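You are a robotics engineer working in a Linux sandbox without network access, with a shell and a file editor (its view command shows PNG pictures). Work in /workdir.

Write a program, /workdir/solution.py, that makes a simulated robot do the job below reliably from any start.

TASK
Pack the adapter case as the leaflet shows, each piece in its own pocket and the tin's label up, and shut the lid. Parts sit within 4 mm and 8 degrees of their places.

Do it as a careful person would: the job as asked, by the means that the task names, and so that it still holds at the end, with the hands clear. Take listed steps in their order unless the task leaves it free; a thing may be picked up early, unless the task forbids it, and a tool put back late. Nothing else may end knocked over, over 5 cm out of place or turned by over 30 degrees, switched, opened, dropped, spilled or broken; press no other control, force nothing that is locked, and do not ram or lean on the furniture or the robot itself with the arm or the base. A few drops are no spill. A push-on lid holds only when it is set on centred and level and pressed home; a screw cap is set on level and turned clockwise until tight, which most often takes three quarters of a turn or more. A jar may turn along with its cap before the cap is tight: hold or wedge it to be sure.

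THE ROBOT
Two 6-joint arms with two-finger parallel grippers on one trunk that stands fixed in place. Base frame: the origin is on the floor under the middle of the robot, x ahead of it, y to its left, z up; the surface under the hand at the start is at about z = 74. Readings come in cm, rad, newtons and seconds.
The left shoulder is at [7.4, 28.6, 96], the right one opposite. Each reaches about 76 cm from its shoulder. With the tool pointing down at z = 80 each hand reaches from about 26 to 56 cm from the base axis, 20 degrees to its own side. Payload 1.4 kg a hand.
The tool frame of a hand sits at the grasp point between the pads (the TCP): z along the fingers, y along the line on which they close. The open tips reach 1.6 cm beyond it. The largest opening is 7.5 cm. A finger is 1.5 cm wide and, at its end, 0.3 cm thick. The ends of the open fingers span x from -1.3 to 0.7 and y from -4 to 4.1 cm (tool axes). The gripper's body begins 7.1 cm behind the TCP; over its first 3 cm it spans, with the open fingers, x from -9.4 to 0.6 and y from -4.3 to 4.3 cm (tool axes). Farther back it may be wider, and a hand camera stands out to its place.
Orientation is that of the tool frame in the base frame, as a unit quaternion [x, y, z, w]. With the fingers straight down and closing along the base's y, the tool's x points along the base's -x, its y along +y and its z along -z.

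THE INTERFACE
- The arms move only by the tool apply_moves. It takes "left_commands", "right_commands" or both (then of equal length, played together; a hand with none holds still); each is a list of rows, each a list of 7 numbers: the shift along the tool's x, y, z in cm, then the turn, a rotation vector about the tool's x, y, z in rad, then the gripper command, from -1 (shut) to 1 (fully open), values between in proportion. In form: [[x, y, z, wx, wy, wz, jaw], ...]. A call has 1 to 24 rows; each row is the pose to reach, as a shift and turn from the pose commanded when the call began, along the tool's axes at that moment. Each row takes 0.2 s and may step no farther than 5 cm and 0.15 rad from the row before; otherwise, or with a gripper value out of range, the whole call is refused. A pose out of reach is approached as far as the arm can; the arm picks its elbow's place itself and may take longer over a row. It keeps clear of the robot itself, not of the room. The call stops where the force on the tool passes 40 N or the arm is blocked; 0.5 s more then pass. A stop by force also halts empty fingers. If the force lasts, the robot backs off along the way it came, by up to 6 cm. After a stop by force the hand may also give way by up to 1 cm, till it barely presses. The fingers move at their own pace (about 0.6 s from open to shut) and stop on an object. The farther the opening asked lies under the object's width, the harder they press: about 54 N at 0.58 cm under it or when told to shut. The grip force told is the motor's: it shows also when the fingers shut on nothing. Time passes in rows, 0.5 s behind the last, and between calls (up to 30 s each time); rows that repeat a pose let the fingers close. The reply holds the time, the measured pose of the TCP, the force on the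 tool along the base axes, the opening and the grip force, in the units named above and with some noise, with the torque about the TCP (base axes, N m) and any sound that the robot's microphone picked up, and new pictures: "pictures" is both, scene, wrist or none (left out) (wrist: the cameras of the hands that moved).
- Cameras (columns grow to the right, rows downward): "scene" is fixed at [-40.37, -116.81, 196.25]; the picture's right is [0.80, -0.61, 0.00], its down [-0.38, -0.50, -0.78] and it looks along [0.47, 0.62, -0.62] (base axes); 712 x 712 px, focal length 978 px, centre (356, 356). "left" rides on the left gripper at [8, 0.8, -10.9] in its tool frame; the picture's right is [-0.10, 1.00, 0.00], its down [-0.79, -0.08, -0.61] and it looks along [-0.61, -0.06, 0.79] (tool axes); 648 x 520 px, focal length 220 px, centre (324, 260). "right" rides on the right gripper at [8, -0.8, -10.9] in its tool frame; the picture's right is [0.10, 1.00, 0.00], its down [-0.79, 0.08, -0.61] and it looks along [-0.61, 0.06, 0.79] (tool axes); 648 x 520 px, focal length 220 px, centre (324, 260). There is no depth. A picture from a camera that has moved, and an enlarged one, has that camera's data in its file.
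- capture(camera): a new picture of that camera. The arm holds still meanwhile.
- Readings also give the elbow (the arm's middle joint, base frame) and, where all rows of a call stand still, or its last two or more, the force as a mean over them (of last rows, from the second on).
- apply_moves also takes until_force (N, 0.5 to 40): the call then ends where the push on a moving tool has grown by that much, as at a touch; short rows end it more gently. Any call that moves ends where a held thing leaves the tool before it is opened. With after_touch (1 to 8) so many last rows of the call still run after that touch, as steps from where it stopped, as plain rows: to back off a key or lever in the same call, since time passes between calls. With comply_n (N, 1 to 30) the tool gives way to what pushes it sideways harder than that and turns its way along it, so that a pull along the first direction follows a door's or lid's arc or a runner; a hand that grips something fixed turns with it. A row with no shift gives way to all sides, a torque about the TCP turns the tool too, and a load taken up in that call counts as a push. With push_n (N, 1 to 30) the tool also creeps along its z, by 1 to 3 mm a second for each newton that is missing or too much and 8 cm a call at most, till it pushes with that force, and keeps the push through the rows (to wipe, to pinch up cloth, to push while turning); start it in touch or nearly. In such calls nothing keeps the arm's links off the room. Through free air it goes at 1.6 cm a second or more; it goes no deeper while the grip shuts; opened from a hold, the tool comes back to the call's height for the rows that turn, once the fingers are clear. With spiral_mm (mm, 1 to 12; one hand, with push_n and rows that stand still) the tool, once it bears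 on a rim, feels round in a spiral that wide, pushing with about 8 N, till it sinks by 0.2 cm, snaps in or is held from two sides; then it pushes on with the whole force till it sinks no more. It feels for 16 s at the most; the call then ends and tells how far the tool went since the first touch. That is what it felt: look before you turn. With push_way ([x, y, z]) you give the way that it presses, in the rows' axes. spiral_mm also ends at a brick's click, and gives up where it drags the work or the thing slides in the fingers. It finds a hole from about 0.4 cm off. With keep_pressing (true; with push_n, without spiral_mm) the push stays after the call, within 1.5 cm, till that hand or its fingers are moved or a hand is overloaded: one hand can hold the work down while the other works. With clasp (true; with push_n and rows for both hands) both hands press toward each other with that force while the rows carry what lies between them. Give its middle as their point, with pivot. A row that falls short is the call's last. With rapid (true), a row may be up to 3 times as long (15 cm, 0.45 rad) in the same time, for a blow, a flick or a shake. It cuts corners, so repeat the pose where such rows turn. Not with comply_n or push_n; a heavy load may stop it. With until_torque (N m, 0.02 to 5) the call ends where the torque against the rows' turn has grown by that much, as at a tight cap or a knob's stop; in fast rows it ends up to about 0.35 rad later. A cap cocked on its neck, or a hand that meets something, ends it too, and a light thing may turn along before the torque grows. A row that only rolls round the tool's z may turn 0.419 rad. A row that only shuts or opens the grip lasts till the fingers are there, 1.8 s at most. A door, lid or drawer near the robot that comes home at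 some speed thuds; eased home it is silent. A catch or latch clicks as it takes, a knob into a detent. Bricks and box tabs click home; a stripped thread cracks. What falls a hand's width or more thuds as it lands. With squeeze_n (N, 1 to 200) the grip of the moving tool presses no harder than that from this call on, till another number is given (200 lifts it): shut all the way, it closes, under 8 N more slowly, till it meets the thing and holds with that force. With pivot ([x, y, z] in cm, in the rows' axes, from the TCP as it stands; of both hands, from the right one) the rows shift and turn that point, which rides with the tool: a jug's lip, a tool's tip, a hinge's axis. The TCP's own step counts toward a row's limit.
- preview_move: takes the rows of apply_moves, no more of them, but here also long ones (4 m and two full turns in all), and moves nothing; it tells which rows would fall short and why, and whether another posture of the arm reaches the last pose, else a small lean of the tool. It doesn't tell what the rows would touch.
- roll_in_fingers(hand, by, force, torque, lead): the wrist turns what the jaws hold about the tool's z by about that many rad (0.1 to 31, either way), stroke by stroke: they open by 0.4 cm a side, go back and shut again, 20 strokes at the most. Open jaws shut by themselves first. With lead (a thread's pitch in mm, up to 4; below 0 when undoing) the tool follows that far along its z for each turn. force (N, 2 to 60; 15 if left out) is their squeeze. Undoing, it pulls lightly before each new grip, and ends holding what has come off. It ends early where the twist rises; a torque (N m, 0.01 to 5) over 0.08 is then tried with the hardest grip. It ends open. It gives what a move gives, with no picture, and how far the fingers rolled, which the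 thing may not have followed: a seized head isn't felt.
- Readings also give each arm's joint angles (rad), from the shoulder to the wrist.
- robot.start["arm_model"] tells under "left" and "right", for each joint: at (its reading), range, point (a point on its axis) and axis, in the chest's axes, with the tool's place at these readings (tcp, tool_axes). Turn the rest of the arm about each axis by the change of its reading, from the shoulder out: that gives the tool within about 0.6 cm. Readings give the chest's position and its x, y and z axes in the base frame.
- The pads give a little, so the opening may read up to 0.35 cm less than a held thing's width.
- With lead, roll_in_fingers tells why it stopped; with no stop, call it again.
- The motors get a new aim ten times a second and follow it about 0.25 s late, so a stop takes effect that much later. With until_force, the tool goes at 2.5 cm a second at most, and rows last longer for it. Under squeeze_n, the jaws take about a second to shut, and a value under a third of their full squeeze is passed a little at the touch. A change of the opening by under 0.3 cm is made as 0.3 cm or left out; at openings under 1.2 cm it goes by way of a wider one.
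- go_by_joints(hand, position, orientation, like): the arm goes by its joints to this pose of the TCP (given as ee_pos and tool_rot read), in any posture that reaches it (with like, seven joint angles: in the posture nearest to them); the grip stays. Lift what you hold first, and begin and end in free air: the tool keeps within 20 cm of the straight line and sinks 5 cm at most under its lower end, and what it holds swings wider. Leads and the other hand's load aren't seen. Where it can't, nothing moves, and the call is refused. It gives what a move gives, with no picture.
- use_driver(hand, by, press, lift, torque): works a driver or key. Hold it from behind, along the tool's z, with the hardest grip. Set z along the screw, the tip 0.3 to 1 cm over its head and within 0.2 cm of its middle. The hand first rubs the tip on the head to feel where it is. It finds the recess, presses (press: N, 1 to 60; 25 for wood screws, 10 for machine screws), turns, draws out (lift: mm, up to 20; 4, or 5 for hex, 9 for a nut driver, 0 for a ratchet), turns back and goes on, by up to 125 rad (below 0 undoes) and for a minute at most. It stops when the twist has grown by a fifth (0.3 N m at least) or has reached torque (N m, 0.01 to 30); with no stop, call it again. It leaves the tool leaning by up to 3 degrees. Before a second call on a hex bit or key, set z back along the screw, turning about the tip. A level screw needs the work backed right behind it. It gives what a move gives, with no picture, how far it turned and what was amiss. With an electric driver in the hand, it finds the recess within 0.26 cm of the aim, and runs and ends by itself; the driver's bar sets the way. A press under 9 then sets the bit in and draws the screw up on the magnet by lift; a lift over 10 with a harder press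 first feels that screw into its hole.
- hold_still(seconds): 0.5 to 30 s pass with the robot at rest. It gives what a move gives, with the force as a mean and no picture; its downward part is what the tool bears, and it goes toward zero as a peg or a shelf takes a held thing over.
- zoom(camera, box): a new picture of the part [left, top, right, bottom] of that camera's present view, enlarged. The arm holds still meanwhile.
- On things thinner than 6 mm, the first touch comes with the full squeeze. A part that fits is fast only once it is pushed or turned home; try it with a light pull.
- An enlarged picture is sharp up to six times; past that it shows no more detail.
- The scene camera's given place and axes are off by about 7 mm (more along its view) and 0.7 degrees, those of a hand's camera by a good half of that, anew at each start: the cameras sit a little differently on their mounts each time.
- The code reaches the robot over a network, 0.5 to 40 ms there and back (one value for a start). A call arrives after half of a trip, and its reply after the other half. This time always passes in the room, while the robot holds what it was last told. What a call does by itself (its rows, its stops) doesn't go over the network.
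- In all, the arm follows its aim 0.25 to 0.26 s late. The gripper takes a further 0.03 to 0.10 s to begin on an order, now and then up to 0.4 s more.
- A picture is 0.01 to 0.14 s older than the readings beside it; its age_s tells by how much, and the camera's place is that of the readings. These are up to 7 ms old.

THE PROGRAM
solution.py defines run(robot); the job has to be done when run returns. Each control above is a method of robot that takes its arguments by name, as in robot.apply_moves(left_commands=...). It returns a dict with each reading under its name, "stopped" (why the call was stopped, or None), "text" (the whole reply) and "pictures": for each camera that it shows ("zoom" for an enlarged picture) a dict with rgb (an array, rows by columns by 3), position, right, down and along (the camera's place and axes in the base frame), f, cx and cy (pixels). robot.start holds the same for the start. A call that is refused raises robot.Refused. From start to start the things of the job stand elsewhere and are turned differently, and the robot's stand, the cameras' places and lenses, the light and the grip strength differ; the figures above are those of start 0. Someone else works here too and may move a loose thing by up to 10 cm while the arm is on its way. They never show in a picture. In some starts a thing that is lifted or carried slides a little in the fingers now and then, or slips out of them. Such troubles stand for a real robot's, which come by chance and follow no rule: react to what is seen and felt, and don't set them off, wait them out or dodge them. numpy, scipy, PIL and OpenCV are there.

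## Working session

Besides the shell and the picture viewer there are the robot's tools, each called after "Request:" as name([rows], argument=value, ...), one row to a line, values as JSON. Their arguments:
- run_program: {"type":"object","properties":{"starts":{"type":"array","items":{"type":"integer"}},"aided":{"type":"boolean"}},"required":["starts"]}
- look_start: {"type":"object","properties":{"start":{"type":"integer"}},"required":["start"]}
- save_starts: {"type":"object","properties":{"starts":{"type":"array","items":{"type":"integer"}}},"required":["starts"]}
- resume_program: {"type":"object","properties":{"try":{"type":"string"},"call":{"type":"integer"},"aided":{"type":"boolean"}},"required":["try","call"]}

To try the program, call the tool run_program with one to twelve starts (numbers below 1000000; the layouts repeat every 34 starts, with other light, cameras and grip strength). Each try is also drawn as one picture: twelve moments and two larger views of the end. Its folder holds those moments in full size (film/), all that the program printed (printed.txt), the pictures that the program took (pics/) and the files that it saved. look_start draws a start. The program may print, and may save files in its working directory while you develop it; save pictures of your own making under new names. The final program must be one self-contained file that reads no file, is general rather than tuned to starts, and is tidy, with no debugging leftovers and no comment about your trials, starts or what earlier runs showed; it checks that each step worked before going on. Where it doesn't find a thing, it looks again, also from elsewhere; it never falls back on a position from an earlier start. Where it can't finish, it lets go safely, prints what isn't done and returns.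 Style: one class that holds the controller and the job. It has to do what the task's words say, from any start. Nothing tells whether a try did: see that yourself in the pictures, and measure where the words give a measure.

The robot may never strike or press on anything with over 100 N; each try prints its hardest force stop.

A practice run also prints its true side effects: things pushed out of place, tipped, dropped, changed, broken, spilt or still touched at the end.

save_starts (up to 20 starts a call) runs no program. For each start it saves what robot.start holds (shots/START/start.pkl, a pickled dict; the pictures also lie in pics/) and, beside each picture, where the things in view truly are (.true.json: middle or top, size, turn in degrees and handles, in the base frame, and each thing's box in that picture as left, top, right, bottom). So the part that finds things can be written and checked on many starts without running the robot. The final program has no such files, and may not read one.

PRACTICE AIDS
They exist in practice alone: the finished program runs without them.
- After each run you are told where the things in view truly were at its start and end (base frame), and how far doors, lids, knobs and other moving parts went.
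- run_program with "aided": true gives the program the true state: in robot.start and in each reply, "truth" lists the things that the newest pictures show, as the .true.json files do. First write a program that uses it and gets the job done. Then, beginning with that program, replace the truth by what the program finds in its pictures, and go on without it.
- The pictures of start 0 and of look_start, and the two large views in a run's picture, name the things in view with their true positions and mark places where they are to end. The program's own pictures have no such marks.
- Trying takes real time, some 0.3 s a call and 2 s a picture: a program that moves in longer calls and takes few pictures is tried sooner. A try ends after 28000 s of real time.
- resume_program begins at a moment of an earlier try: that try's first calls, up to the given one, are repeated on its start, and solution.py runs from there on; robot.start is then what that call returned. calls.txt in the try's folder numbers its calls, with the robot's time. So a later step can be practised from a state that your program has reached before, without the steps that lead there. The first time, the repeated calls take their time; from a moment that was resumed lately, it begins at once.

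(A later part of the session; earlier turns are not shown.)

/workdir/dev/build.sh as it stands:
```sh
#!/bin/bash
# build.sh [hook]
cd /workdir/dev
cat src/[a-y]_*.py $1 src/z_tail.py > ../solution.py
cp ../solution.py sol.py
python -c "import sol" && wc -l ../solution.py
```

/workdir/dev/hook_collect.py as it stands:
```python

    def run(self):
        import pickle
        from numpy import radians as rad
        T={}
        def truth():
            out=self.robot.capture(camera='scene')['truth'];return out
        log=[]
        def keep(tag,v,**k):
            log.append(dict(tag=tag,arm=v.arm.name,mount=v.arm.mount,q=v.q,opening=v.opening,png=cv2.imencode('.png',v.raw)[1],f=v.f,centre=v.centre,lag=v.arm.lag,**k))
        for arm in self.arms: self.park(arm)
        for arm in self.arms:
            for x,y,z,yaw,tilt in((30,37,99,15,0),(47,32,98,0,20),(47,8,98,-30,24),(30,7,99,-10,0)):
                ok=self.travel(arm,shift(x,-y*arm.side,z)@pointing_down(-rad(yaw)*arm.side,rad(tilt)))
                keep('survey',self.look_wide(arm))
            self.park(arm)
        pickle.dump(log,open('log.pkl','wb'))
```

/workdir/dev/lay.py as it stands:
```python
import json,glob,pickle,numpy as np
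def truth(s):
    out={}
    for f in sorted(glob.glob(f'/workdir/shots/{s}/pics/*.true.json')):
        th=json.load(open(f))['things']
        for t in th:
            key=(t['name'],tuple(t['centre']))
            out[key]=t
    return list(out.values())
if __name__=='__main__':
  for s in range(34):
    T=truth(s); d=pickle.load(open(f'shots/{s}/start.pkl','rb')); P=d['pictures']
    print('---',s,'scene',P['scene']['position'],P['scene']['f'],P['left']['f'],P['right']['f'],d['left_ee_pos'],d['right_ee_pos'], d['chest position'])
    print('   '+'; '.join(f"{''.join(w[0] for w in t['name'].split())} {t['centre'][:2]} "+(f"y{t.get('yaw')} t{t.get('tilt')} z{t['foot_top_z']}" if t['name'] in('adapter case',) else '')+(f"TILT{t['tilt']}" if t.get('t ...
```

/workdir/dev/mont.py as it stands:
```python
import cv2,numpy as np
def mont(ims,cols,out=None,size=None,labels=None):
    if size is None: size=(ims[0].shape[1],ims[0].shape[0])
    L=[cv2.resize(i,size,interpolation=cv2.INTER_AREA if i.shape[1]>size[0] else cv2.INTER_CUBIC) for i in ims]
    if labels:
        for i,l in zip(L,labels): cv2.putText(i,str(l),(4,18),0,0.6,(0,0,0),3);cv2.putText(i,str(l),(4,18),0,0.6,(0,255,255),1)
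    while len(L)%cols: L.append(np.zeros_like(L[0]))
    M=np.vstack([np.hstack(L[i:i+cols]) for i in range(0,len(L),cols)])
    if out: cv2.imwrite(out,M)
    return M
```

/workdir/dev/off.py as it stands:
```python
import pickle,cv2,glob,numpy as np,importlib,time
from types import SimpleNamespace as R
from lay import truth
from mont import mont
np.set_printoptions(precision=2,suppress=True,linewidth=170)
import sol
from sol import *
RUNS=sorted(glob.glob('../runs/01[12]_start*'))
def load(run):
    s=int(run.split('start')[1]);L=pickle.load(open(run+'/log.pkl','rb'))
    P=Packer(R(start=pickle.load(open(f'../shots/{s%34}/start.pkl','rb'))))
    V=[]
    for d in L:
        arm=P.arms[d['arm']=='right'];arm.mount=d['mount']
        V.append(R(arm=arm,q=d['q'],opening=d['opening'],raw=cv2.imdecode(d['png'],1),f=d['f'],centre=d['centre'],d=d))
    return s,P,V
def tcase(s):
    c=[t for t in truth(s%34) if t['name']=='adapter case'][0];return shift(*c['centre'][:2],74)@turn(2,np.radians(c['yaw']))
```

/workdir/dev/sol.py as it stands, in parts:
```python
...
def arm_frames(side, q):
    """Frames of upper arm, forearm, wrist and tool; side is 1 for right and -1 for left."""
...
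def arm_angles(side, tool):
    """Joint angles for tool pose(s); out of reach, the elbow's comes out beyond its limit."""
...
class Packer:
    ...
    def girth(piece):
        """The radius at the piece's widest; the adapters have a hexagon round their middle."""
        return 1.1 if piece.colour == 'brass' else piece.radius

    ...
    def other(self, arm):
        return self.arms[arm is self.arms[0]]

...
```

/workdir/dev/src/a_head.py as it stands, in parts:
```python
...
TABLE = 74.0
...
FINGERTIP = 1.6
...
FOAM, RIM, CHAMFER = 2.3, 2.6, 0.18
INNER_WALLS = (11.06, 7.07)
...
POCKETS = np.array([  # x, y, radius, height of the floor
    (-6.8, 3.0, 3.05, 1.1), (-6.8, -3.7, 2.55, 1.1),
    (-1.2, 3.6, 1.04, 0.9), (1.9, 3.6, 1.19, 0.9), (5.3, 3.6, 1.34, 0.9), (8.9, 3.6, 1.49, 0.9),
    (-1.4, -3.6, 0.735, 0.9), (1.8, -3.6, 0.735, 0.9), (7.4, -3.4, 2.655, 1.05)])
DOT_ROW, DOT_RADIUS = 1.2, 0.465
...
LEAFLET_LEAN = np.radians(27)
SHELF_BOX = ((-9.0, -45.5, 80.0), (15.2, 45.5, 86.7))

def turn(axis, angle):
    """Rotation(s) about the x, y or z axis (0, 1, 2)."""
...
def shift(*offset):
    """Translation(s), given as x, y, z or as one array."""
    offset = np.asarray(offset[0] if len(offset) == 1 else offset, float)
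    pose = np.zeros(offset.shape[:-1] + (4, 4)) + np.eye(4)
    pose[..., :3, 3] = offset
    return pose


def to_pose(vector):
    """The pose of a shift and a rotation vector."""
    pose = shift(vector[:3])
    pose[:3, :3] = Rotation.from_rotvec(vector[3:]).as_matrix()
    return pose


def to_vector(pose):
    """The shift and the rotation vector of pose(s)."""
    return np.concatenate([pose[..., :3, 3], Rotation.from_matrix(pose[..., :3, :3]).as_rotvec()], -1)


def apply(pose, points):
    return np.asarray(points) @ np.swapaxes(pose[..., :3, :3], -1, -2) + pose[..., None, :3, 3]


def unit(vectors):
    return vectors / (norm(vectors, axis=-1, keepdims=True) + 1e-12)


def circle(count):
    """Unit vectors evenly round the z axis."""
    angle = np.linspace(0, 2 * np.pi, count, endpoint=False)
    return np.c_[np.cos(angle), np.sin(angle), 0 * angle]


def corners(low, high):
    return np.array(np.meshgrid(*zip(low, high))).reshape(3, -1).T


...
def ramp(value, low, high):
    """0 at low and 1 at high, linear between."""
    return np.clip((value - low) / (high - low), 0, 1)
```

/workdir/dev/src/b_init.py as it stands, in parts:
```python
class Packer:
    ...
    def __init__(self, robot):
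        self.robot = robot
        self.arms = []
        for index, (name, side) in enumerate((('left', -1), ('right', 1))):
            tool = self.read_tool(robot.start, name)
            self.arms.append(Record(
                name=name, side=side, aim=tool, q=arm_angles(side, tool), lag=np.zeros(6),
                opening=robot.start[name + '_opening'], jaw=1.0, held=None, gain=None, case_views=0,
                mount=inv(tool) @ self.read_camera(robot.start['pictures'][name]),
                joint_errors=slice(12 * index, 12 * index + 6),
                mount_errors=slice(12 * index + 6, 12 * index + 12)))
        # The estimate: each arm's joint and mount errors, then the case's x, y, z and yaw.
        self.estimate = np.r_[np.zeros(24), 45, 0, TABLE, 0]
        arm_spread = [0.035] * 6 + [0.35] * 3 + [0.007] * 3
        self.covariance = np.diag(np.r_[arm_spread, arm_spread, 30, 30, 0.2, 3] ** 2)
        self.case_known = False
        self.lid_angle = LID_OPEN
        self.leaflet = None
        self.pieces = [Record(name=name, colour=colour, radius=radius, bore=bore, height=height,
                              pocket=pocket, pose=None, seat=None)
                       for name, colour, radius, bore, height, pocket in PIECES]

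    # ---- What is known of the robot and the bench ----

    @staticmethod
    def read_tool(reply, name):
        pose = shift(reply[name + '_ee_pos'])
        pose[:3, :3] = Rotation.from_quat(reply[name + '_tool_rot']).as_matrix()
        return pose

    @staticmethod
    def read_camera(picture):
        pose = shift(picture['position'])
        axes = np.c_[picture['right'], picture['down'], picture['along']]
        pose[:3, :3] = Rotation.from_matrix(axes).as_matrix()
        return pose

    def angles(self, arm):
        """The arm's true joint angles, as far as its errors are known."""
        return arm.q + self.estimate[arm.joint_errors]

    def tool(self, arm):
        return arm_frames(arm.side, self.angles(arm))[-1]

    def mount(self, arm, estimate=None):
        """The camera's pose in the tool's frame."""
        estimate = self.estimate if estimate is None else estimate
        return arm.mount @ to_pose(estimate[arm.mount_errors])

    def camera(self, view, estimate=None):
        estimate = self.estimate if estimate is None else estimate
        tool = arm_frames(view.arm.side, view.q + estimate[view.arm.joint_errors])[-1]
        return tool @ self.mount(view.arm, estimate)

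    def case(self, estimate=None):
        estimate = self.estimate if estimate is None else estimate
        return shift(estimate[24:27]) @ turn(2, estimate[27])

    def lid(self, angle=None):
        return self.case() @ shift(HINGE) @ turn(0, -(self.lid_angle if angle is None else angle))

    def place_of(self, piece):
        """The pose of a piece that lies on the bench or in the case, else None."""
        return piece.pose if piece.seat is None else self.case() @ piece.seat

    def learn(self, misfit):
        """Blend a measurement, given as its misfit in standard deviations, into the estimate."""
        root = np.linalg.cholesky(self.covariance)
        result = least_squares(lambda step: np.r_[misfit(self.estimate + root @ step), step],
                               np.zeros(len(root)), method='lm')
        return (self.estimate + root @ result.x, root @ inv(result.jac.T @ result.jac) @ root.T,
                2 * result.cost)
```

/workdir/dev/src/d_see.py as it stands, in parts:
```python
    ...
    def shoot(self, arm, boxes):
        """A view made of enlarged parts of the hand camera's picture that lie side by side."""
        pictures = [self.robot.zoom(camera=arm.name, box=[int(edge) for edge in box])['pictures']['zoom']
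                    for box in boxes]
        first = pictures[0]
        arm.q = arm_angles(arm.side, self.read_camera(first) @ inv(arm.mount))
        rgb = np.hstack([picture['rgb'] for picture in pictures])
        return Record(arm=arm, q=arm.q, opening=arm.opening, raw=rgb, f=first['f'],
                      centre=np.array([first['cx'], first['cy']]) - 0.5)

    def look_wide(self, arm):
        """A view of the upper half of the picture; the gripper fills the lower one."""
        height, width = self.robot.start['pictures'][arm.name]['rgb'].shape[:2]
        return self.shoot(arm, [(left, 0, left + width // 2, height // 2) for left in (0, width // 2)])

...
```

View /workdir/dev/m0.png

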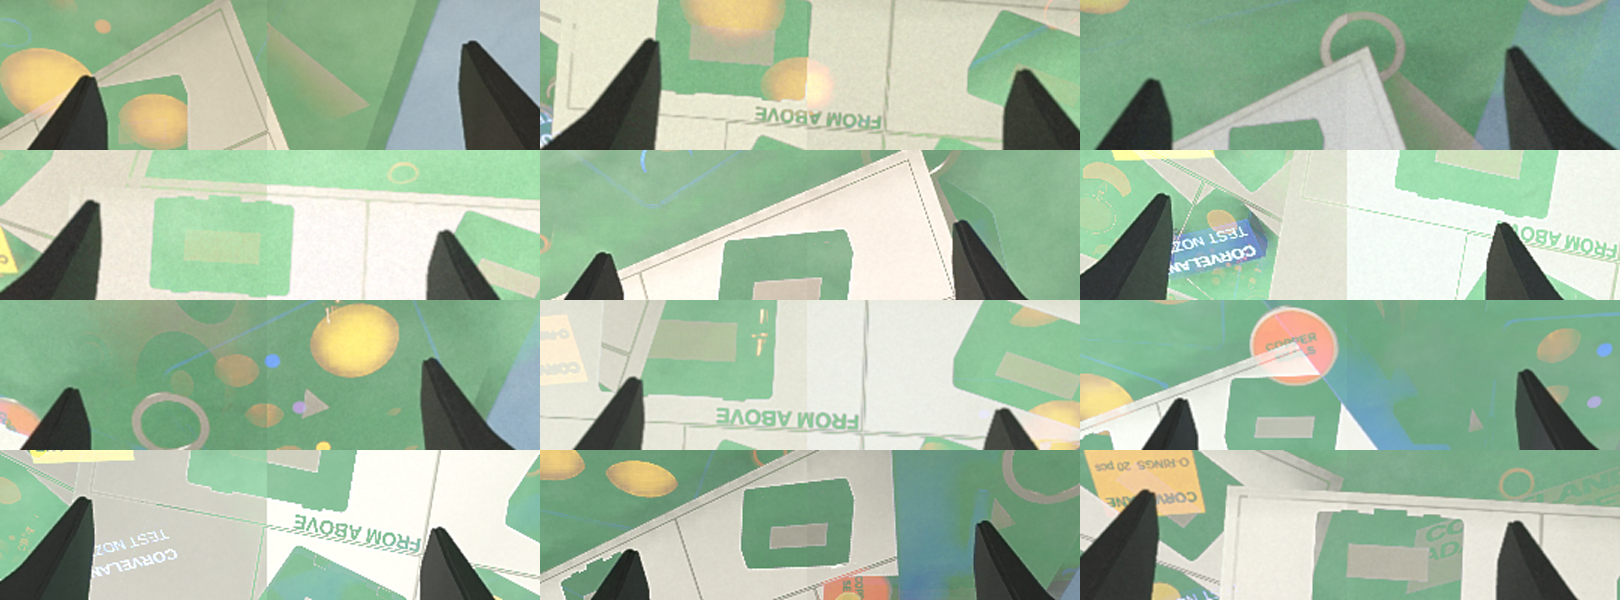

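```bash
cd /workdir/dev/src; python - <<'E'
s=open('a_head.py').read()
s=s.replace('''SHELF_BOX =''','''MAT_COLOUR = np.array([0.46, 0.65, 0.50])
SHELF_BOX =''')
s+='''def colour_maps(rgb):
    """For each colour of the job, how well each pixel fits it (0 to 1); and some plain contrasts."""
    hue, saturation, value = cv2.split(cv2.cvtColor(rgb, cv2.COLOR_RGB2HSV))
    red, green, blue = cv2.split(rgb)

    def tone(middle, width, strong):
        off = abs((hue - middle + 180) % 360 - 180)
        return ramp(off, width + 8, width) * ramp(saturation, strong - 0.1, strong) * ramp(value, 0.08, 0.16)

    return {'green': tone(133, 32, 0.18) * ramp(value, 0.17, 0.25), 'red': tone(0, 12, 0.5),
            'orange': tone(25, 9, 0.45), 'yellow': tone(50, 12, 0.5), 'purple': tone(283, 24, 0.3),
            'blue': tone(208, 16, 0.5), 'brass': tone(45, 24, 0.22) * ramp(saturation, 0.8, 0.68),
            'dark': ramp(value, 0.42, 0.3) * ramp(value * saturation, 0.13, 0.08),
            'white': ramp(value, 0.4, 0.5) * ramp(green / (red + 0.01), 1.2, 1.08) * ramp(saturation, 0.3, 0.2),
            'yellowness': np.minimum(red, green) - blue, 'blueness': blue - red, 'brightness': value}


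def sample(image, pixels):
    return map_coordinates(image, [pixels[..., 1], pixels[..., 0]], order=1, prefilter=False)


def edge(contrast, points, outward, tangent=None):
    """Points of an outline, across which the map called contrast falls in the direction outward."""
    outward = np.broadcast_to(outward, points.shape)
    tangent = np.cross([0, 0, 1], outward) if tangent is None else np.broadcast_to(tangent, points.shape)
    return Record(contrast=contrast, points=points, outward=outward, tangent=tangent)


'''
open('a_head.py','w').write(s)
s=open('d_see.py').read()
a=s.index("        rgb = np.hstack([picture");b=s.index("    def look_wide")
s=s[:a]+'''        return self.develop(arm, [picture['rgb'] for picture in pictures], first['f'],
                            np.array([first['cx'], first['cy']]) - 0.5)

    @staticmethod
    def develop(arm, tiles, f, centre):
        """A view of these tiles, with exposure and colour cast evened out by the green mat."""
        tiles = [cv2.GaussianBlur(tile.astype(np.float32) / 255, (0, 0), 0.8) for tile in tiles]
        for left, right in zip(tiles, tiles[1:]):
            right *= np.median((left[:, -1] + 0.01) / (right[:, 0] + 0.01))
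        rgb = np.hstack(tiles)
        few = rgb[::4, ::4].reshape(-1, 3)
        mat = few[(few[:, 1] > 1.15 * few[:, 0]) & (few[:, 1] > 1.08 * few[:, 2]) & (few[:, 1] > 0.3)]
        if len(mat) > 0.1 * len(few):
            arm.gain = (MAT_COLOUR / np.median(mat, 0)).astype(np.float32)
        return Record(arm=arm, q=arm.q, opening=arm.opening, f=f, centre=centre, shape=rgb.shape[:2],
                      maps=colour_maps(rgb * arm.gain))

'''+s[b:]
s+='''    @staticmethod
    def project(view, pose, points):
        """Pixels of points given in a frame whose pose in the camera's frame is pose."""
        seen = apply(pose, points)
        return seen[..., :2] / np.maximum(seen[..., 2:], 0.5) * view.f + view.centre

    def open_sight(self, view, lid=True, pieces=()):
        """A mask of the picture: 1 where neither gripper nor lid nor one of these pieces is in the way."""
        arm = view.arm
        from_tool, from_base = inv(self.mount(arm)), inv(self.camera(view))
        finger = np.array([(x, view.opening / 2 + y, z) for z, back, thick in ((1.7, -0.7, 0.4), (-5, -9.4, 2.6))
                           for x in (0.7, back) for y in (-0.05, thick)])
        solids = [(from_tool, finger), (from_tool, finger * [1, -1, 1]),
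                  (from_tool, corners((-9.4, -4.6, -9), (0.8, 4.6, -5)))]
        if lid and self.case_known:
            solids.append((from_base @ self.lid(), corners((-11.7, -15.7, -0.3), (11.7, 0, 3.9))))
        for piece in pieces:
            held = arm.held and arm.held.piece is piece
            if held or self.place_of(piece) is not None:
                rims = np.vstack([circle(16) * (self.girth(piece) + 0.15) + [0, 0, z] for z in (0, piece.height + 0.1)])
                solids.append((from_tool @ arm.held.pose if held else from_base @ self.place_of(piece), rims))
        mask = np.zeros(view.shape, np.float32)
        mask[2:-2, 2:-2] = 1
        for pose, points in solids:
            if apply(pose, points)[:, 2].max() > 1:
                cv2.fillConvexPoly(mask, cv2.convexHull(self.project(view, pose, points).astype(np.int32)), 0)
        return mask

    def fit_outline(self, view, guess, outline, widths, spread, sight):
        """Refine guess, a thing's pose in the camera's frame, till its outline lies on the picture's edges.

        outline(eye) lists the edges that show from there, widths are how far (cm) they are sought in
        each round, and spread is how far the guess may be off along and about each axis.
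        """
        step, across = np.zeros(6), np.linspace(-1, 1, 25)
        for width in widths:
            pose = guess @ to_pose(step * spread)
            edges = outline(inv(pose)[:3, 3])
            points, outward, tangent = (np.vstack([getattr(part, key) for part in edges])
                                        for key in ('points', 'outward', 'tangent'))
            pixels = self.project(view, pose, points)
            normal = unit(self.project(view, pose, points + 0.01 * tangent) - pixels)[:, ::-1] * [1, -1]
            normal *= np.sign(((self.project(view, pose, points + 0.01 * outward) - pixels) * normal).sum(1))[:, None]
            reach = np.maximum(width * view.f / np.maximum(apply(pose, points)[:, 2], 1), 2.5)[:, None]
            probes = pixels[:, None] + (reach * across)[..., None] * normal[:, None]
            half = (np.maximum(reach / 12, 1) * normal)[:, None]
            cuts = np.cumsum([len(part.points) for part in edges])[:-1]
            fall = np.vstack([self.fall(view, part.contrast, inner, outer) for part, inner, outer
                              in zip(edges, np.split(probes - half, cuts), np.split(probes + half, cuts))])
            rows, best = np.arange(len(points)), (fall * (1 - 0.4 * across**2)).argmax(1).clip(1, 23)
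            before, peak, after = (fall[rows, best + k] for k in (-1, 0, 1))
            offset = across[best] + np.clip((before - after) / (before - 2 * peak + after - 1e-9) / 2, -1, 1) / 12
            shown = sample(sight, probes[:, [8, 12, 16]]).min(1) > 0.9
            found = shown & (peak > 0.035) & (abs(offset) < 0.9)
            goal = (pixels + reach * offset[:, None] * normal)[found]

            def miss(step):
                off = self.project(view, guess @ to_pose(step * spread), points[found]) - goal
                return 5 * (off * normal[found]).sum(1) / reach[found, 0]

            def misfit(step):
                off = miss(step)
                return np.r_[0.5 * np.sign(off) * np.sqrt(np.log1p(off**2)), step]

            result = least_squares(misfit, step, method='lm', xtol=1e-4, ftol=1e-4)
            step = result.x
        matched = (abs(miss(step)) < 1.8).sum()
        return Record(pose=guess @ to_pose(step * spread), matched=matched, share=matched / max(shown.sum(), 1),
                      covariance=inv(result.jac.T @ result.jac) * np.outer(spread, spread))

    @staticmethod
    def fall(view, contrast, inner, outer):
        return sample(view.maps[contrast], inner) - sample(view.maps[contrast], outer)

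'''
open('d_see.py','w').write(s)
s=open('b_init.py').read().replace("gain=None,","gain=1.0,");open('b_init.py','w').write(s)
E
cat > e_case.py <<'E'
    # ---- Finding the case, and learning the robot's errors from it ----

    def empty_pockets(self):
        filled = {piece.pocket for piece in self.pieces if piece.seat is not None}
        return [pocket for index, pocket in enumerate(POCKETS) if index not in filled]

    def case_outline(self, eye):
        """The edges of the yellow floors, the coloured dots and the blue walls, seen from eye."""
        edges = []
        for x, y, radius, floor in self.empty_pockets():
            out = circle(int(16 + 10 * radius))
            rims = ((floor, radius), (FOAM - CHAMFER, radius), (FOAM, radius + CHAMFER))
            for z, size in rims:
                points, shown = [x, y, z] + size * out, np.ones(len(out), bool)
                for other_z, other_size in rims:
                    if other_z != z:
                        crossing = points + (eye - points) * (other_z - z) / (eye[2] - z)
                        shown &= norm(crossing[:, :2] - [x, y], axis=1) < other_size - 0.1 * (floor in (z, other_z))
                edges.append(edge('yellowness', points[shown], out[shown]))
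        for x in POCKETS[2:6, 0]:
            edges.append(edge('brightness', [x, DOT_ROW, FOAM] + DOT_RADIUS * circle(20), circle(20)))
        for out in circle(4).round():
            along, distance = np.cross([0, 0, 1], out), abs(out[:2]) @ INNER_WALLS
            extent = abs(along[:2]) @ INNER_WALLS - 1
            points = out * distance + np.outer(np.arange(-extent, extent, 0.5), along)
            if abs(eye @ out - distance) > 0.5:
                edges.append(edge('blueness', points + [0, 0, FOAM if eye @ out < distance else RIM], -out))
        return edges

    def spot_case(self, view):
        """Slide a plan of the case over the view, flattened to the foam's height: score and pose."""
        cell = 0.5
        x, y = np.meshgrid(np.arange(5, 90, cell), np.arange(-50, 55, cell), indexing='ij')
        pixels = self.project(view, inv(self.camera(view)), np.stack([x, y, 0 * x + TABLE + FOAM], -1))
        sight = self.open_sight(view, lid=False)
        plan = np.dstack([sample(view.maps[name] * sight, pixels) for name in ('yellow', 'dark', 'blue', 'green')])
        plan = cv2.GaussianBlur(plan, (0, 0), 1)
        grid = np.stack(np.meshgrid(*[np.arange(-30, 31) * cell] * 2, [0], indexing='ij'), -1)[:, :, 0]
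        yaws = self.estimate[27] + np.radians(np.arange(-40, 41, 5) if self.case_known else np.arange(0, 360, 6))
        best = Record(score=-np.inf)
        for yaw in yaws:
            local = apply(turn(2, -yaw), grid)[..., :2]
            beyond = (abs(local) - INNER_WALLS).max(-1)
            pattern = np.zeros(beyond.shape + (4,), np.float32)
            pattern[beyond < 1.8] = 0, -0.6, 0, 0.2
            pattern[beyond < 0.6] = -1, 0, 1.5, -0.3
            pattern[beyond < 0] = -0.7, 0.6, -0.5, -1
            for pocket in POCKETS:
                pattern[norm(local - pocket[:2], axis=-1) < pocket[2]] = 0
            for pocket in self.empty_pockets():
                pattern[norm(local - pocket[:2], axis=-1) < pocket[2]] = 2, 0, -1, -1
            scores = cv2.matchTemplate(plan, pattern, cv2.TM_CCORR) / pattern.clip(0).sum()
            at = np.unravel_index(scores.argmax(), scores.shape)
            if scores[at] > best.score:
                best = Record(score=scores[at], pose=shift(x[at] + 30 * cell, y[at] + 30 * cell, TABLE) @ turn(2, yaw))
        return best

    def sight_case(self, view):
        """The case's pose in the camera's frame, or None. What is seen goes into the estimate."""
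        from_base = inv(self.camera(view))
        sight = self.open_sight(view, pieces=self.pieces)
        fit = None
        if view.arm.case_views >= 2:
            fit = self.fit_outline(view, from_base @ self.case(), self.case_outline, (0.9, 0.6, 0.35, 0.2, 0.12),
                                   np.array([0.8, 0.8, 0.4, 0.012, 0.012, 0.05]), sight)
        if fit is None or fit.matched < 50 or fit.share < 0.65:
            spot = self.spot_case(view)
            if spot.score < 0.2:
                return None
            fit = self.fit_outline(view, from_base @ spot.pose, self.case_outline, (1.6, 1.2, 0.9, 0.6, 0.35, 0.2, 0.12),
                                   np.array([2, 2, 2, 0.07, 0.07, 0.1]),
                                   self.open_sight(view, lid=False, pieces=[view.arm.held.piece] if view.arm.held else []))
            if fit.matched < 90 or fit.share < 0.5:
                return None
        self.note_case(view, fit)
        return fit.pose

    def note_case(self, view, fit):
        """Learn from a fit of the case. One that is far from the estimate means that the case was moved."""
        weight = inv(np.linalg.cholesky(fit.covariance + np.diag([0.12] * 3 + [0.004] * 3) ** 2))

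        def misfit(estimate):
            return weight @ to_vector(inv(self.camera(view, estimate) @ fit.pose) @ self.case(estimate))

        outcome = self.learn(misfit) if self.case_known else None
        if outcome is None or outcome[2] > 45:
            seen, free = self.camera(view) @ fit.pose, [24, 25, 27]
            self.estimate[free] = seen[0, 3], seen[1, 3], np.arctan2(seen[1, 0], seen[0, 0])
            self.covariance[free, :] = self.covariance[:, free] = 0
            self.covariance[free, free] = 100, 100, 1
            outcome = self.learn(misfit)
        self.estimate, self.covariance, _ = outcome
        self.case_known = True
        view.arm.case_views += 1

    def sight_fingertips(self, views):
        """Learn how the camera sits on the hand from where the tips show in views with one opening."""
        view, arm = views[0], views[0].arm
        brightest = np.max([other.maps['brightness'] for other in views], 0)
        tips = np.array([(0.6, sign * (view.opening / 2 + 0.15), FINGERTIP) for sign in (-1, 1)])
        _, blobs = cv2.connectedComponents((brightest < 0.36).astype(np.uint8))
        seen = []
        for column, _ in self.project(view, inv(arm.mount), tips):
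            rows, columns = np.nonzero(np.isin(blobs, blobs[-1, blobs[-1] > 0]))
            near = abs(columns - column) < 0.14 * view.f
            if not near.any():
                return
            top = near & (rows < rows[near].min() + 4)
            seen.append((columns[top].mean(), rows[near].min() - 0.5))
        estimate, covariance, misfit = self.learn(
            lambda estimate: (self.project(view, inv(self.mount(arm, estimate)), tips) - seen).ravel() / 0.7)
        if misfit < 40:
            self.estimate, self.covariance = estimate, covariance
        return misfit

E
cd ..; python - <<'E'
s=open('off.py').read()
s=s.replace("V.append(R(arm=arm,q=d['q'],opening=d['opening'],raw=cv2.imdecode(d['png'],1),f=d['f'],centre=d['centre'],d=d))",
"raw=cv2.imdecode(d['png'],1);arm.q=d['q'];arm.opening=d['opening'];v=P.develop(arm,np.split(raw,raw.shape[1]//648,1),d['f'],d['centre']);v.raw=raw;v.d=d;V.append(v)")
open('off.py','w').write(s)
E
./build.sh hook_collect.py; cat > t1.py <<'E'
from off import *
MM=[]
for run in RUNS:
    s,P,V=load(run);t=time.time()
    m=[P.sight_fingertips(V[:4]),P.sight_fingertips(V[4:])];MM+=[(P.mount(a)[:3,3]-a.mount[:3,3])*[1,a.side,1] for a in P.arms]
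    sp=[P.spot_case(v) for v in V];C=tcase(s);o=[]
    f0=P.fit_outline
    def fo(*a):
        r=f0(*a);o.append('%d/%.2f'%(r.matched,r.share));return r
    P.fit_outline=fo
    for k in np.argsort([-x.score for x in sp]):
        o.append('|%d:%.2f'%(k,sp[k].score));r=P.sight_case(V[k]);o.append('' if r is None else 'Y')
    print(s,np.round(m,1),' '.join(o));print('   err',to_vector(inv(C)@P.case())*[1,1,1,57,57,57],[a.case_views for a in P.arms],np.sqrt(np.diag(P.covariance))[24:]*[1,1,1,57],'%.1fs'%(time.time()-t))
MM=np.array(MM);print(MM.mean(0),MM.std(0))
E
python t1.py
```

```text
655 ../solution.py
0 [13.2  9. ] |7:0.60 411/0.98 Y |3:0.50 373/1.00 Y |0:0.44 284/0.99 Y |2:0.39 231/1.00 Y |6:0.36 177/1.00 Y |5:0.13 84/1.00 Y |1:0.06 38/0.95  |4:0.02 0/0.00 
   err [ 0.23 -0.35  0.03  0.    0.    0.15] [3, 3] [0.15 0.18 0.18 0.27] 5.1s
7 [2.5 0.3] |6:0.58 409/0.99 Y |5:0.55 383/0.99 Y |2:0.27 233/0.57 Y |4:0.27 190/1.00 Y |1:0.21  |0:0.02  |7:0.02 0/0.00  |3:0.01 
   err [ 0.18  0.14 -0.01  0.    0.    0.73] [1, 3] [0.29 0.49 0.19 0.64] 4.9s
12 [5.7 2.9] |6:0.52 399/0.97 Y |5:0.49 280/1.00 Y |2:0.47 401/1.00 Y |1:0.44 378/1.00 Y |4:0.24 97/1.00 Y |0:0.08 30/1.00  |3:0.02 0/0.00  |7:0.02 0/0.00 
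   err [2.88 1.16 0.   0.   0.   3.77] [2, 3] [0.2  0.29 0.19 0.41] 4.9s
16 [2.6 7.7] |2:0.57 389/1.00 Y |1:0.57 388/1.00 Y |0:0.33 253/0.97 Y |6:0.28 231/0.57 Y |3:0.25 174/1.00 Y |7:0.13  |4:0.12  |5:0.03 
   err [ 0.49 -0.19 -0.02  0.    0.    0.02] [4, 1] [0.24 0.43 0.19 0.57] 4.8s
20 [2.2 0.6] |1:0.63 420/1.00 Y |2:0.49 272/1.00 Y |0:0.23 171/0.99 Y |3:0.21 157/0.99 Y |6:0.03  |5:0.03  |7:0.02  |4:0.01 
   err [ 0.88  0.17 -0.    0.    0.   -0.28] [4, 0] [0.41 1.59 0.19 1.98] 4.2s
24 [1.1 5.1] |2:0.56 365/0.93 Y |1:0.48 397/0.99 Y |0:0.06 68/0.96 Y |3:0.03 24/1.00  |6:0.02  |5:0.02  |4:0.01  |7:0.01 
   err [-0.9   0.08  0.04  0.    0.    0.09] [3, 0] [0.47 1.94 0.19 1.99] 4.3s
27 [3.7 3.4] |6:0.54 399/1.00 Y |4:0.52 305/0.98 Y |5:0.50 338/0.99 Y |2:0.43 408/0.99 Y |1:0.32 282/0.97 Y |0:0.30 341/0.97 Y |7:0.26 152/0.99 Y |3:0.18 108/1.00 Y
   err [ 0.89  0.09  0.    0.    0.   -0.74] [4, 4] [0.12 0.17 0.18 0.23] 4.2s
28 [ 1.  12.5] |6:0.61 403/1.00 Y |2:0.53 404/1.00 Y |1:0.27 291/1.00 Y |0:0.24 330/0.99 Y |7:0.18  |3:0.08 66/0.99 Y |5:0.02  |4:0.02 
   err [-0.5  -0.48  0.06  0.    0.    0.76] [4, 1] [0.36 0.44 0.19 0.56] 4.3s
6 [3.7 3.1] |2:0.62 388/1.00 Y |6:0.58 386/0.98 Y |1:0.58 369/0.99 Y |5:0.54 307/0.98 Y |4:0.07 33/0.87  |7:0.02 0/0.00  |0:0.01 0/0.00  |3:0.01 0/0.00 
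   err [-1.32 -0.72 -0.02  0.    0.    1.72] [2, 2] [0.22 0.37 0.19 0.47] 4.5s
8 [4.1 5.6] |6:0.60 347/0.99 Y |1:0.49 416/1.00 Y |0:0.45 337/0.99 Y |3:0.42 210/1.00 Y |2:0.38 294/1.00 Y |4:0.20  |7:0.08  |5:0.08 
   err [-0.4  -0.41  0.02  0.    0.    0.7 ] [4, 1] [0.18 0.42 0.19 0.59] 4.2s
[-0.14  0.02  0.32] [0.38 0.31 0.37]
```

```bash
cd /workdir/dev; cat > t2.py <<'E'
from off import *
import sys
DATA=[]
for run in RUNS:
    s,P,V=load(run);P0=P.covariance.copy()
    P.sight_fingertips(V[:4]),P.sight_fingertips(V[4:]);x0,C0=P.estimate.copy(),P.covariance.copy()
    sp=[P.spot_case(v).score for v in V];obs=[];n0=P.note_case
    def nc(v,f): obs.append((v,f));n0(v,f)
    P.note_case=nc
    for k in np.argsort(sp)[::-1]: P.sight_case(V[k])
    C=tcase(s);xe=P.estimate.copy();P.estimate,P.covariance=x0.copy(),C0.copy();P.estimate[24:]=xe[24:]
    W=[inv(np.linalg.cholesky(f.covariance+np.diag([.12]*3+[.004]*3)**2)) for v,f in obs]
    mis=lambda x:np.concatenate([w@to_vector(inv(P.camera(v,x)@f.pose)@P.case(x)) for w,(v,f) in zip(W,obs)])
    x,cov,c=P.learn(mis);x2,_,c2=P.learn(lambda x:np.r_[mis(x),to_vector(inv(C)@P.case(x))/[.04,.04,.04,1,1,.006]])
    e=lambda x:(to_vector(inv(C)@P.case(x))*[1,1,1,57,57,57])[[0,1,2,5]]
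    print(s,len(obs),'ekf',e(xe),'batch',e(x),'%.0f'%c,'sig',np.sqrt(np.diag(cov))[24:]*[1,1,1,57],'with truth %.0f'%c2,np.degrees(x2[:6]).round(1),np.degrees(x2[12:18]).round(1))
E
python t2.py
```

```text
0 6 ekf [ 0.23 -0.35  0.03  0.15] batch [ 0.22 -0.34  0.05  0.13] 27 sig [0.15 0.18 0.18 0.27] with truth 33 [ 0.3  0.4 -0.6  1.   1.7  1.6] [ 0.4 -0.9  0.8 -0.9  0.4 -1.7]
7 4 ekf [ 0.18  0.14 -0.01  0.73] batch [ 0.2   0.15 -0.02  0.76] 10 sig [0.29 0.49 0.19 0.64] with truth 11 [-0.3  0.6 -0.3  1.5  1.   1. ] [ 0.  -0.2 -0.3  0.2  0.6  0.3]
12 5 ekf [2.88 1.16 0.   3.77] batch [2.87 1.23 0.   3.86] 37 sig [0.21 0.28 0.19 0.41] with truth 153 [-0.5  4.1 -4.6  6.2  1.6  0.4] [ 0.4 -1.3  0.9 -1.8  0.6 -1.4]
16 5 ekf [ 0.49 -0.19 -0.02  0.02] batch [ 0.5  -0.19 -0.03  0.02] 17 sig [0.24 0.43 0.19 0.58] with truth 29 [-0.6  0.9 -1.6  2.1 -0.5 -0.4] [-0.9  0.6 -0.4  1.8 -0.7  0.5]
20 4 ekf [ 0.88  0.17 -0.   -0.28] batch [ 0.88  0.09  0.   -0.19] 15 sig [0.43 1.62 0.19 2.01] with truth 44 [-0.1  1.5 -2.5  2.7  0.5 -0.6] [0. 0. 0. 0. 0. 0.]
24 3 ekf [-0.9   0.08  0.04  0.09] batch [-0.93  0.23  0.07 -0.05] 13 sig [0.46 1.97 0.19 2.02] with truth 27 [-0.3 -1.2  0.8 -1.  -0.5  2.6] [0. 0. 0. 0. 0. 0.]
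27 8 ekf [ 0.89  0.09  0.   -0.74] batch [ 0.9   0.09  0.01 -0.75] 30 sig [0.12 0.18 0.18 0.23] with truth 58 [-0.6 -0.7  0.4 -1.4 -2.1 -2.9] [ 0.5  0.4 -1.   0.8  2.3  0.9]
28 5 ekf [-0.5  -0.48  0.06  0.76] batch [-0.49 -0.41  0.12  0.7 ] 61 sig [0.37 0.45 0.19 0.56] with truth 71 [-1.9 -0.3  0.5 -0.2 -4.1  0.4] [-1.1 -1.2  1.5 -0.7 -2.3  3. ]
6 4 ekf [-1.32 -0.72 -0.02  1.72] batch [-1.3  -0.73 -0.04  1.7 ] 30 sig [0.23 0.37 0.19 0.47] with truth 54 [-0.1  1.5 -2.3  2.8  0.7 -3.1] [ 1.1 -0.8  0.1 -0.4  3.  -0.1]
8 5 ekf [-0.4  -0.41  0.02  0.7 ] batch [-0.4  -0.41  0.03  0.69] 24 sig [0.18 0.41 0.19 0.59] with truth 35 [-1.1  1.  -1.8  2.2 -1.4 -1. ] [ 0.7 -0.5  0.3 -0.8  1.5 -0.9]
```

```bash
cd /workdir/dev; cat > t3.py <<'E'
from off import *
D=[]
for run in RUNS:
    s,P,V=load(run)
    P.sight_fingertips(V[:4]),P.sight_fingertips(V[4:]);x0=P.estimate.copy()
    sp=[P.spot_case(v).score for v in V];obs=[];n0=P.note_case
    def nc(v,f): obs.append((v,f));n0(v,f)
    P.note_case=nc
    for k in np.argsort(sp)[::-1]: P.sight_case(V[k])
    D.append(dict(s=s,C=tcase(s),arms=[dict(side=a.side,mount=a.mount,tipm=x0[a.mount_errors],obs=[(v.q,f.pose,f.covariance) for v,f in obs if v.arm is a and f.share>.9]) for a in P.arms]))
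pickle.dump(D,open('cal.pkl','wb'))
E
python t3.py; cat > t4.py <<'E'
from off import *
D=pickle.load(open('cal.pkl','rb'))
def tau(s,q):
    a,b,c,T=arm_frames(s,q);P=[a[:3,3],b[:3,3],(c@[0,0,-7.4,1])[:3],c[:3,3]]
    pts=[(P[0]+P[1])/2,(P[1]+P[2])/2,P[2],P[3],(T@[-4.4,0,-9,1])[:3]];m=[1.2,.9,.4,.4,.8]
    return np.array([sum(mm*np.cross(p-P[j],[0,0,-.0981])@a[:3,1] for p,mm in list(zip(pts,m))[j:]) for j in range(3)])
def solve(d,g,ex,tip=True):
    # linearised: returns chi2
    sig=np.r_[[.03]*6,[.35]*3,[.007]*3,ex];n=len(sig)
    def f(z):
        R=[];c=z[-4:]*[.03,.03,.05,.005];C=d['C']@to_pose(np.r_[c[:3],0,0,c[3]])
        for k,a in enumerate(d['arms']):
            v=z[k*n:k*n+n]*sig
            if tip: R.append((v[6:9]+np.cross(v[9:12],[0,0,0])-a['tipm'][:3]-g[3:6]*[1,1,1])/.1)
            for q,M,cov in a['obs']:
                qq=q+v[:6]+v[12:18]*(q-[0,.4,1.3,1.1,1.57,0]);qq[1:4]+=(g[:3]+v[18:21])*tau(a['side'],q)
                B=shift(6,-30*a['side'],96);T=B@to_pose(v[21:27])@inv(B)@arm_frames(a['side'],qq)[-1]@to_pose(v[27:33])@a['mount']@to_pose(v[6:12])
                R.append(inv(np.linalg.cholesky(cov+np.diag([.12]*3+[.004]*3)**2))@to_vector(inv(T@M)@C))
        return np.concatenate(R)
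    z=np.zeros(2*n+4);act=np.nonzero(np.r_[sig,sig,1,1,1,1]>0)[0]
    for it in range(2):
        r=f(z);J=np.array([(f(z+1e-4*np.eye(len(z))[i])-r)/1e-4 for i in act]).T;H=J.T@J+np.eye(len(act))
        z[act]-=np.linalg.solve(H,J.T@r+z[act])
    r=f(z);return r@r+z@z,np.linalg.slogdet(H)[1],z[:n]*sig,z[n:2*n]*sig
def ev(name,g=np.zeros(6),tip=True,**k):
    ex=np.zeros(21)
    for key,sl in dict(gain=slice(0,6),sag=slice(6,9),bt=slice(9,12),br=slice(12,15),tt=slice(15,18),tr=slice(18,21)).items(): ex[sl]=k.get(key,0)
    o=[solve(d,np.array(g,float),ex,tip) for d in D];print(name,k,g,'chi',np.array([a[0] for a in o]).round().astype(int),'tot %.0f'%sum(a[0]+a[1] for a in o));return o
if __name__=='__main__':
    ev('base');ev('tipbias',g=[0,0,0,0,0,-.35]);g=[0,0,0,0,0,-.35]
    ev('gain',g,gain=.02);ev('sag',g,sag=.005);ev('bt',g,bt=.4);ev('br',g,br=.01);ev('tt',g,tt=.4);ev('tr',g,tr=.01)
E
python t4.py
```

```text
base {} [0. 0. 0. 0. 0. 0.] chi [ 49  12 174  31  38  35  60  90  63  39] tot 1257
tipbias {} [0, 0, 0, 0, 0, -0.35] chi [ 41   8 174  29  46  26  49  76  65  41] tot 1222
gain {'gain': 0.02} [0, 0, 0, 0, 0, -0.35] chi [ 35   7 111  18  28  15  32  44  50  31] tot 1143
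sag {'sag': 0.005} [0, 0, 0, 0, 0, -0.35] chi [ 41   7 162  29  45  21  43  51  64  39] tot 1226
bt {'bt': 0.4} [0, 0, 0, 0, 0, -0.35] chi [34  7 79 18 20 16 28 69 40 30] tot 1050
br {'br': 0.01} [0, 0, 0, 0, 0, -0.35] chi [ 30   5 147  22  38  22  38  43  50  24] tot 1130
tt {'tt': 0.4} [0, 0, 0, 0, 0, -0.35] chi [ 34   6 136  22  28  21  34  68  57  33] tot 1146
tr {'tr': 0.01} [0, 0, 0, 0, 0, -0.35] chi [ 39   7 154  29  45  23  47  66  61  39] tot 1196
```

```bash
cd /workdir/dev; cat > t5.py <<'E'
from t4 import *
for d in D:
    if d['s'] not in(12,27,6,28): continue
    print('start',d['s'])
    for a in d['arms']:
        for q,M,cov in sorted(a['obs'],key=lambda o:o[0][0]):
            T=d['C']@inv(M)@inv(a['mount']@to_pose(a['tipm']-[0,0,.35,0,0,0]));dq=arm_angles(a['side'],T)-q;T0=arm_frames(a['side'],q)[-1]
            print('  ',a['side'],q,'dq',np.degrees(dq),'dp',T[:3,3]-T0[:3,3],'sig',np.sqrt(np.diag(cov))*[1,1,1,57,57,57])
E
python t5.py
```

```text
start 12
   -1 [-0.05  0.38  1.37  1.04  1.56 -0.05] dq [ 1.08  6.72 -8.13  8.09  2.3   1.63] dp [-0.07 -0.23 -1.01] sig [0.04 0.02 0.04 0.12 0.08 0.06]
   -1 [ 0.49  0.55  1.13  1.04  1.56 -0.03] dq [ -0.74   7.63 -10.31   9.7    2.33  -0.3 ] dp [ 0.36  1.27 -1.38] sig [0.02 0.02 0.03 0.15 0.12 0.06]
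   1 [-0.29  0.07  1.71  1.35  1.57 -0.02] dq [-0.26 -2.51  1.9  -2.73  0.58 -1.83] dp [ 0.12 -0.48  0.12] sig [0.22 0.18 0.2  0.3  0.3  0.23]
   1 [-0.05  0.38  1.37  1.05  1.55 -0.05] dq [ 0.32 -2.8   3.26 -3.68  0.77 -1.23] dp [ 0.15 -0.09  0.51] sig [0.06 0.03 0.05 0.13 0.09 0.07]
   1 [ 0.49  0.55  1.14  1.04  1.56 -0.03] dq [ 1.12 -2.42  3.27 -3.95  1.42 -0.66] dp [0.1  0.57 0.55] sig [0.03 0.02 0.04 0.14 0.12 0.06]
start 27
   -1 [-0.28  0.07  1.7   1.36  1.57 -0.02] dq [-1.24 -1.07  0.78 -2.14 -2.14 -3.6 ] dp [ 0.46  0.35 -0.  ] sig [0.09 0.04 0.07 0.14 0.1  0.09]
   -1 [-0.05  0.37  1.38  1.04  1.55 -0.05] dq [-0.69 -1.45  1.65 -2.51 -2.07 -2.97] dp [0.36 0.14 0.34] sig [0.05 0.02 0.04 0.15 0.07 0.06]
   -1 [ 0.49  0.56  1.12  1.04  1.56 -0.03] dq [ 0.04 -1.99  3.1  -3.48 -1.37 -2.53] dp [ 0.12 -0.33  0.25] sig [0.02 0.01 0.03 0.14 0.09 0.05]
   -1 [0.7  0.39 1.32 1.43 1.57 0.52] dq [-0.04 -0.41  0.49 -2.08 -1.66 -2.45] dp [ 0.26 -0.6  -0.02] sig [0.07 0.11 0.13 0.45 0.47 0.32]
   1 [-0.29  0.07  1.7   1.36  1.57 -0.02] dq [ 0.77  0.09  0.47 -0.68  2.05  1.29] dp [ 0.05 -0.18 -0.25] sig [0.06 0.06 0.07 0.12 0.13 0.11]
   1 [-0.05  0.38  1.36  1.05  1.56 -0.05] dq [ 0.85  0.13 -0.01 -0.19  2.46  1.45] dp [ 0.08  0.   -0.07] sig [0.03 0.02 0.04 0.12 0.09 0.06]
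   1 [ 0.49  0.54  1.14  1.03  1.56 -0.04] dq [ 1.03  0.89 -1.41  0.59  3.16  1.44] dp [0.24 0.17 0.02] sig [0.01 0.01 0.02 0.13 0.12 0.06]
   1 [0.7  0.39 1.34 1.42 1.57 0.52] dq [ 0.51  1.71 -2.46  1.03  2.5   0.98] dp [ 0.69  0.11 -0.04] sig [0.02 0.06 0.07 0.3  0.38 0.25]
start 28
   -1 [-0.29  0.08  1.7   1.36  1.57 -0.01] dq [-2.26 -1.32  1.55 -1.95 -4.06 -0.02] dp [ 0.19 -0.14 -0.14] sig [0.09 0.05 0.07 0.13 0.09 0.09]
   -1 [-0.05  0.38  1.37  1.04  1.55 -0.05] dq [-1.45 -1.44  1.95 -1.9  -3.75  0.52] dp [-0.02 -0.1   0.16] sig [0.07 0.06 0.07 0.12 0.11 0.11]
   -1 [ 0.49  0.54  1.14  1.04  1.55 -0.03] dq [-0.93 -1.38  2.52 -2.06 -2.81  0.86] dp [-0.16 -0.06 -0.05] sig [0.03 0.02 0.04 0.14 0.11 0.07]
   -1 [0.69 0.4  1.31 1.43 1.57 0.51] dq [-2.35 -0.9   1.76 -1.63 -3.7  -1.  ] dp [ 0.27  0.26 -0.1 ] sig [0.18 0.11 0.24 0.65 0.57 0.56]
   1 [ 0.49  0.55  1.13  1.04  1.56 -0.04] dq [-1.03 -1.27  2.17 -1.72 -2.24  3.41] dp [-0.14  0.01  0.02] sig [0.01 0.01 0.02 0.12 0.12 0.05]
start 6
   -1 [-0.05  0.38  1.37  1.05  1.55 -0.05] dq [ 0.47  2.85 -3.75  3.31  0.8  -2.56] dp [ 0.17  0.1  -0.27] sig [0.05 0.03 0.05 0.14 0.11 0.08]
   -1 [ 0.49  0.54  1.14  1.03  1.56 -0.03] dq [-0.12  3.39 -4.93  4.    1.19 -3.54] dp [ 0.52  0.53 -0.39] sig [0.02 0.03 0.04 0.14 0.14 0.09]
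   1 [-0.05  0.39  1.35  1.05  1.56 -0.05] dq [ 1.2  -1.26  1.11 -1.11  3.22  0.56] dp [-0.02 -0.03  0.39] sig [0.09 0.08 0.08 0.14 0.11 0.11]
   1 [ 0.49  0.54  1.15  1.02  1.55 -0.03] dq [ 1.9  -0.53  0.25 -1.11  4.36  0.82] dp [0.14 0.47 0.42] sig [0.03 0.04 0.05 0.13 0.15 0.11]
```

```bash
cd /workdir/dev; cat > t6.py <<'E'
from t4 import *
g=[0,0,0,0,0,-.35]
o=ev('bt',g,bt=1.5)
for d,r in zip(D,o):
    st=pickle.load(open(f"../shots/{d['s']}/start.pkl",'rb'))
    for a,v,n in zip(d['arms'],r[2:],('left','right')):
        if len(a['obs'])>=3:
            q=np.delete(st[n+'_joint angles'],2);e=(arm_frames(a['side'],q+v[:6])[-1]-arm_frames(a['side'],q)[-1])[:3,3]
            print(d['s'],n,np.degrees(v[:6]).round(1),'bt',v[21:24],'tcp err at start',e+v[21:24])
ev('bt',g,bt=1.5,br=.005);ev('bt',g,bt=1.5,gain=.01);ev('bt',g,bt=1.5,sag=.004);ev('bt',bt=1.5);ev('bt',[0,0,0,.15,0,-.3],bt=1.5);ev('bt',[0,0,0,0,0,-.7],bt=1.5)
E
python t6.py
```

```text
bt {'bt': 1.5} [0, 0, 0, 0, 0, -0.35] chi [32  6 43 16 15 13 24 67 29 28] tot 1078
0 left [-0.   0.1  0.1  0.7  1.8  1.3] bt [ 0.13 -0.47 -0.24] tcp err at start [ 0.32  0.03 -0.37]
0 right [ 0.5 -0.6 -0.1 -0.3  0.4 -1.5] bt [ 0.19 -0.18 -0.49] tcp err at start [ 0.28 -0.15 -0.22]
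7 right [-0.4  0.1 -0.6 -0.   0.8  0.4] bt [-0.15  0.41 -0.21] tcp err at start [ 0.28  0.2  -0.05]
12 right [ 0.   0.1 -1.7 -1.3  0.5 -1.5] bt [-0.94  0.13 -0.47] tcp err at start [-0.    0.68  0.06]
16 left [-0.4 -0.   0.2  1.2 -0.4 -0. ] bt [ 0.68  0.03 -0.12] tcp err at start [ 0.17  0.33 -0.08]
20 left [-0.2 -0.   0.4  1.4  0.6 -0.3] bt [ 0.93 -0.19 -0.02] tcp err at start [ 0.21  0.03 -0.03]
24 left [ 0.   0.1 -1.3 -0.7 -0.6  2.3] bt [-0.61  0.47 -0.48] tcp err at start [ 0.21 -0.09 -0.09]
27 left [-0.5  0.5 -1.3 -1.  -2.1 -2.6] bt [-0.55  0.2  -0.28] tcp err at start [ 0.13 -0.4  -0.04]
27 right [ 0.1  0.  -0.1  0.2  2.3  0.9] bt [ 0.21  0.45 -0.09] tcp err at start [ 0.3  -0.07 -0.1 ]
28 left [-1.5  0.1 -0.9  0.6 -4.1  0.7] bt [-0.06  0.41 -0.72] tcp err at start [ 0.23 -0.09 -0.47]
8 left [-0.8  0.1  0.1  1.2 -1.5 -0.7] bt [ 0.63  0.08 -0.04] tcp err at start [0.11 0.18 0.  ]
bt {'bt': 1.5, 'br': 0.005} [0, 0, 0, 0, 0, -0.35] chi [26  5 37 13 15 11 20 45 25 20] tot 1037
bt {'bt': 1.5, 'gain': 0.01} [0, 0, 0, 0, 0, -0.35] chi [29  4 38 13 12 10 22 46 29 23] tot 1075
bt {'bt': 1.5, 'sag': 0.004} [0, 0, 0, 0, 0, -0.35] chi [30  5 37 13 13 11 22 47 28 24] tot 1076
bt {'bt': 1.5} [0. 0. 0. 0. 0. 0.] chi [42 10 46 22 16 18 32 76 31 32] tot 1130
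bt {'bt': 1.5} [0, 0, 0, 0.15, 0, -0.3] chi [33  6 46 18 17 16 25 69 28 30] tot 1093
bt {'bt': 1.5} [0, 0, 0, 0, 0, -0.7] chi [29  7 46 15 21 13 24 63 32 30] tot 1083
```

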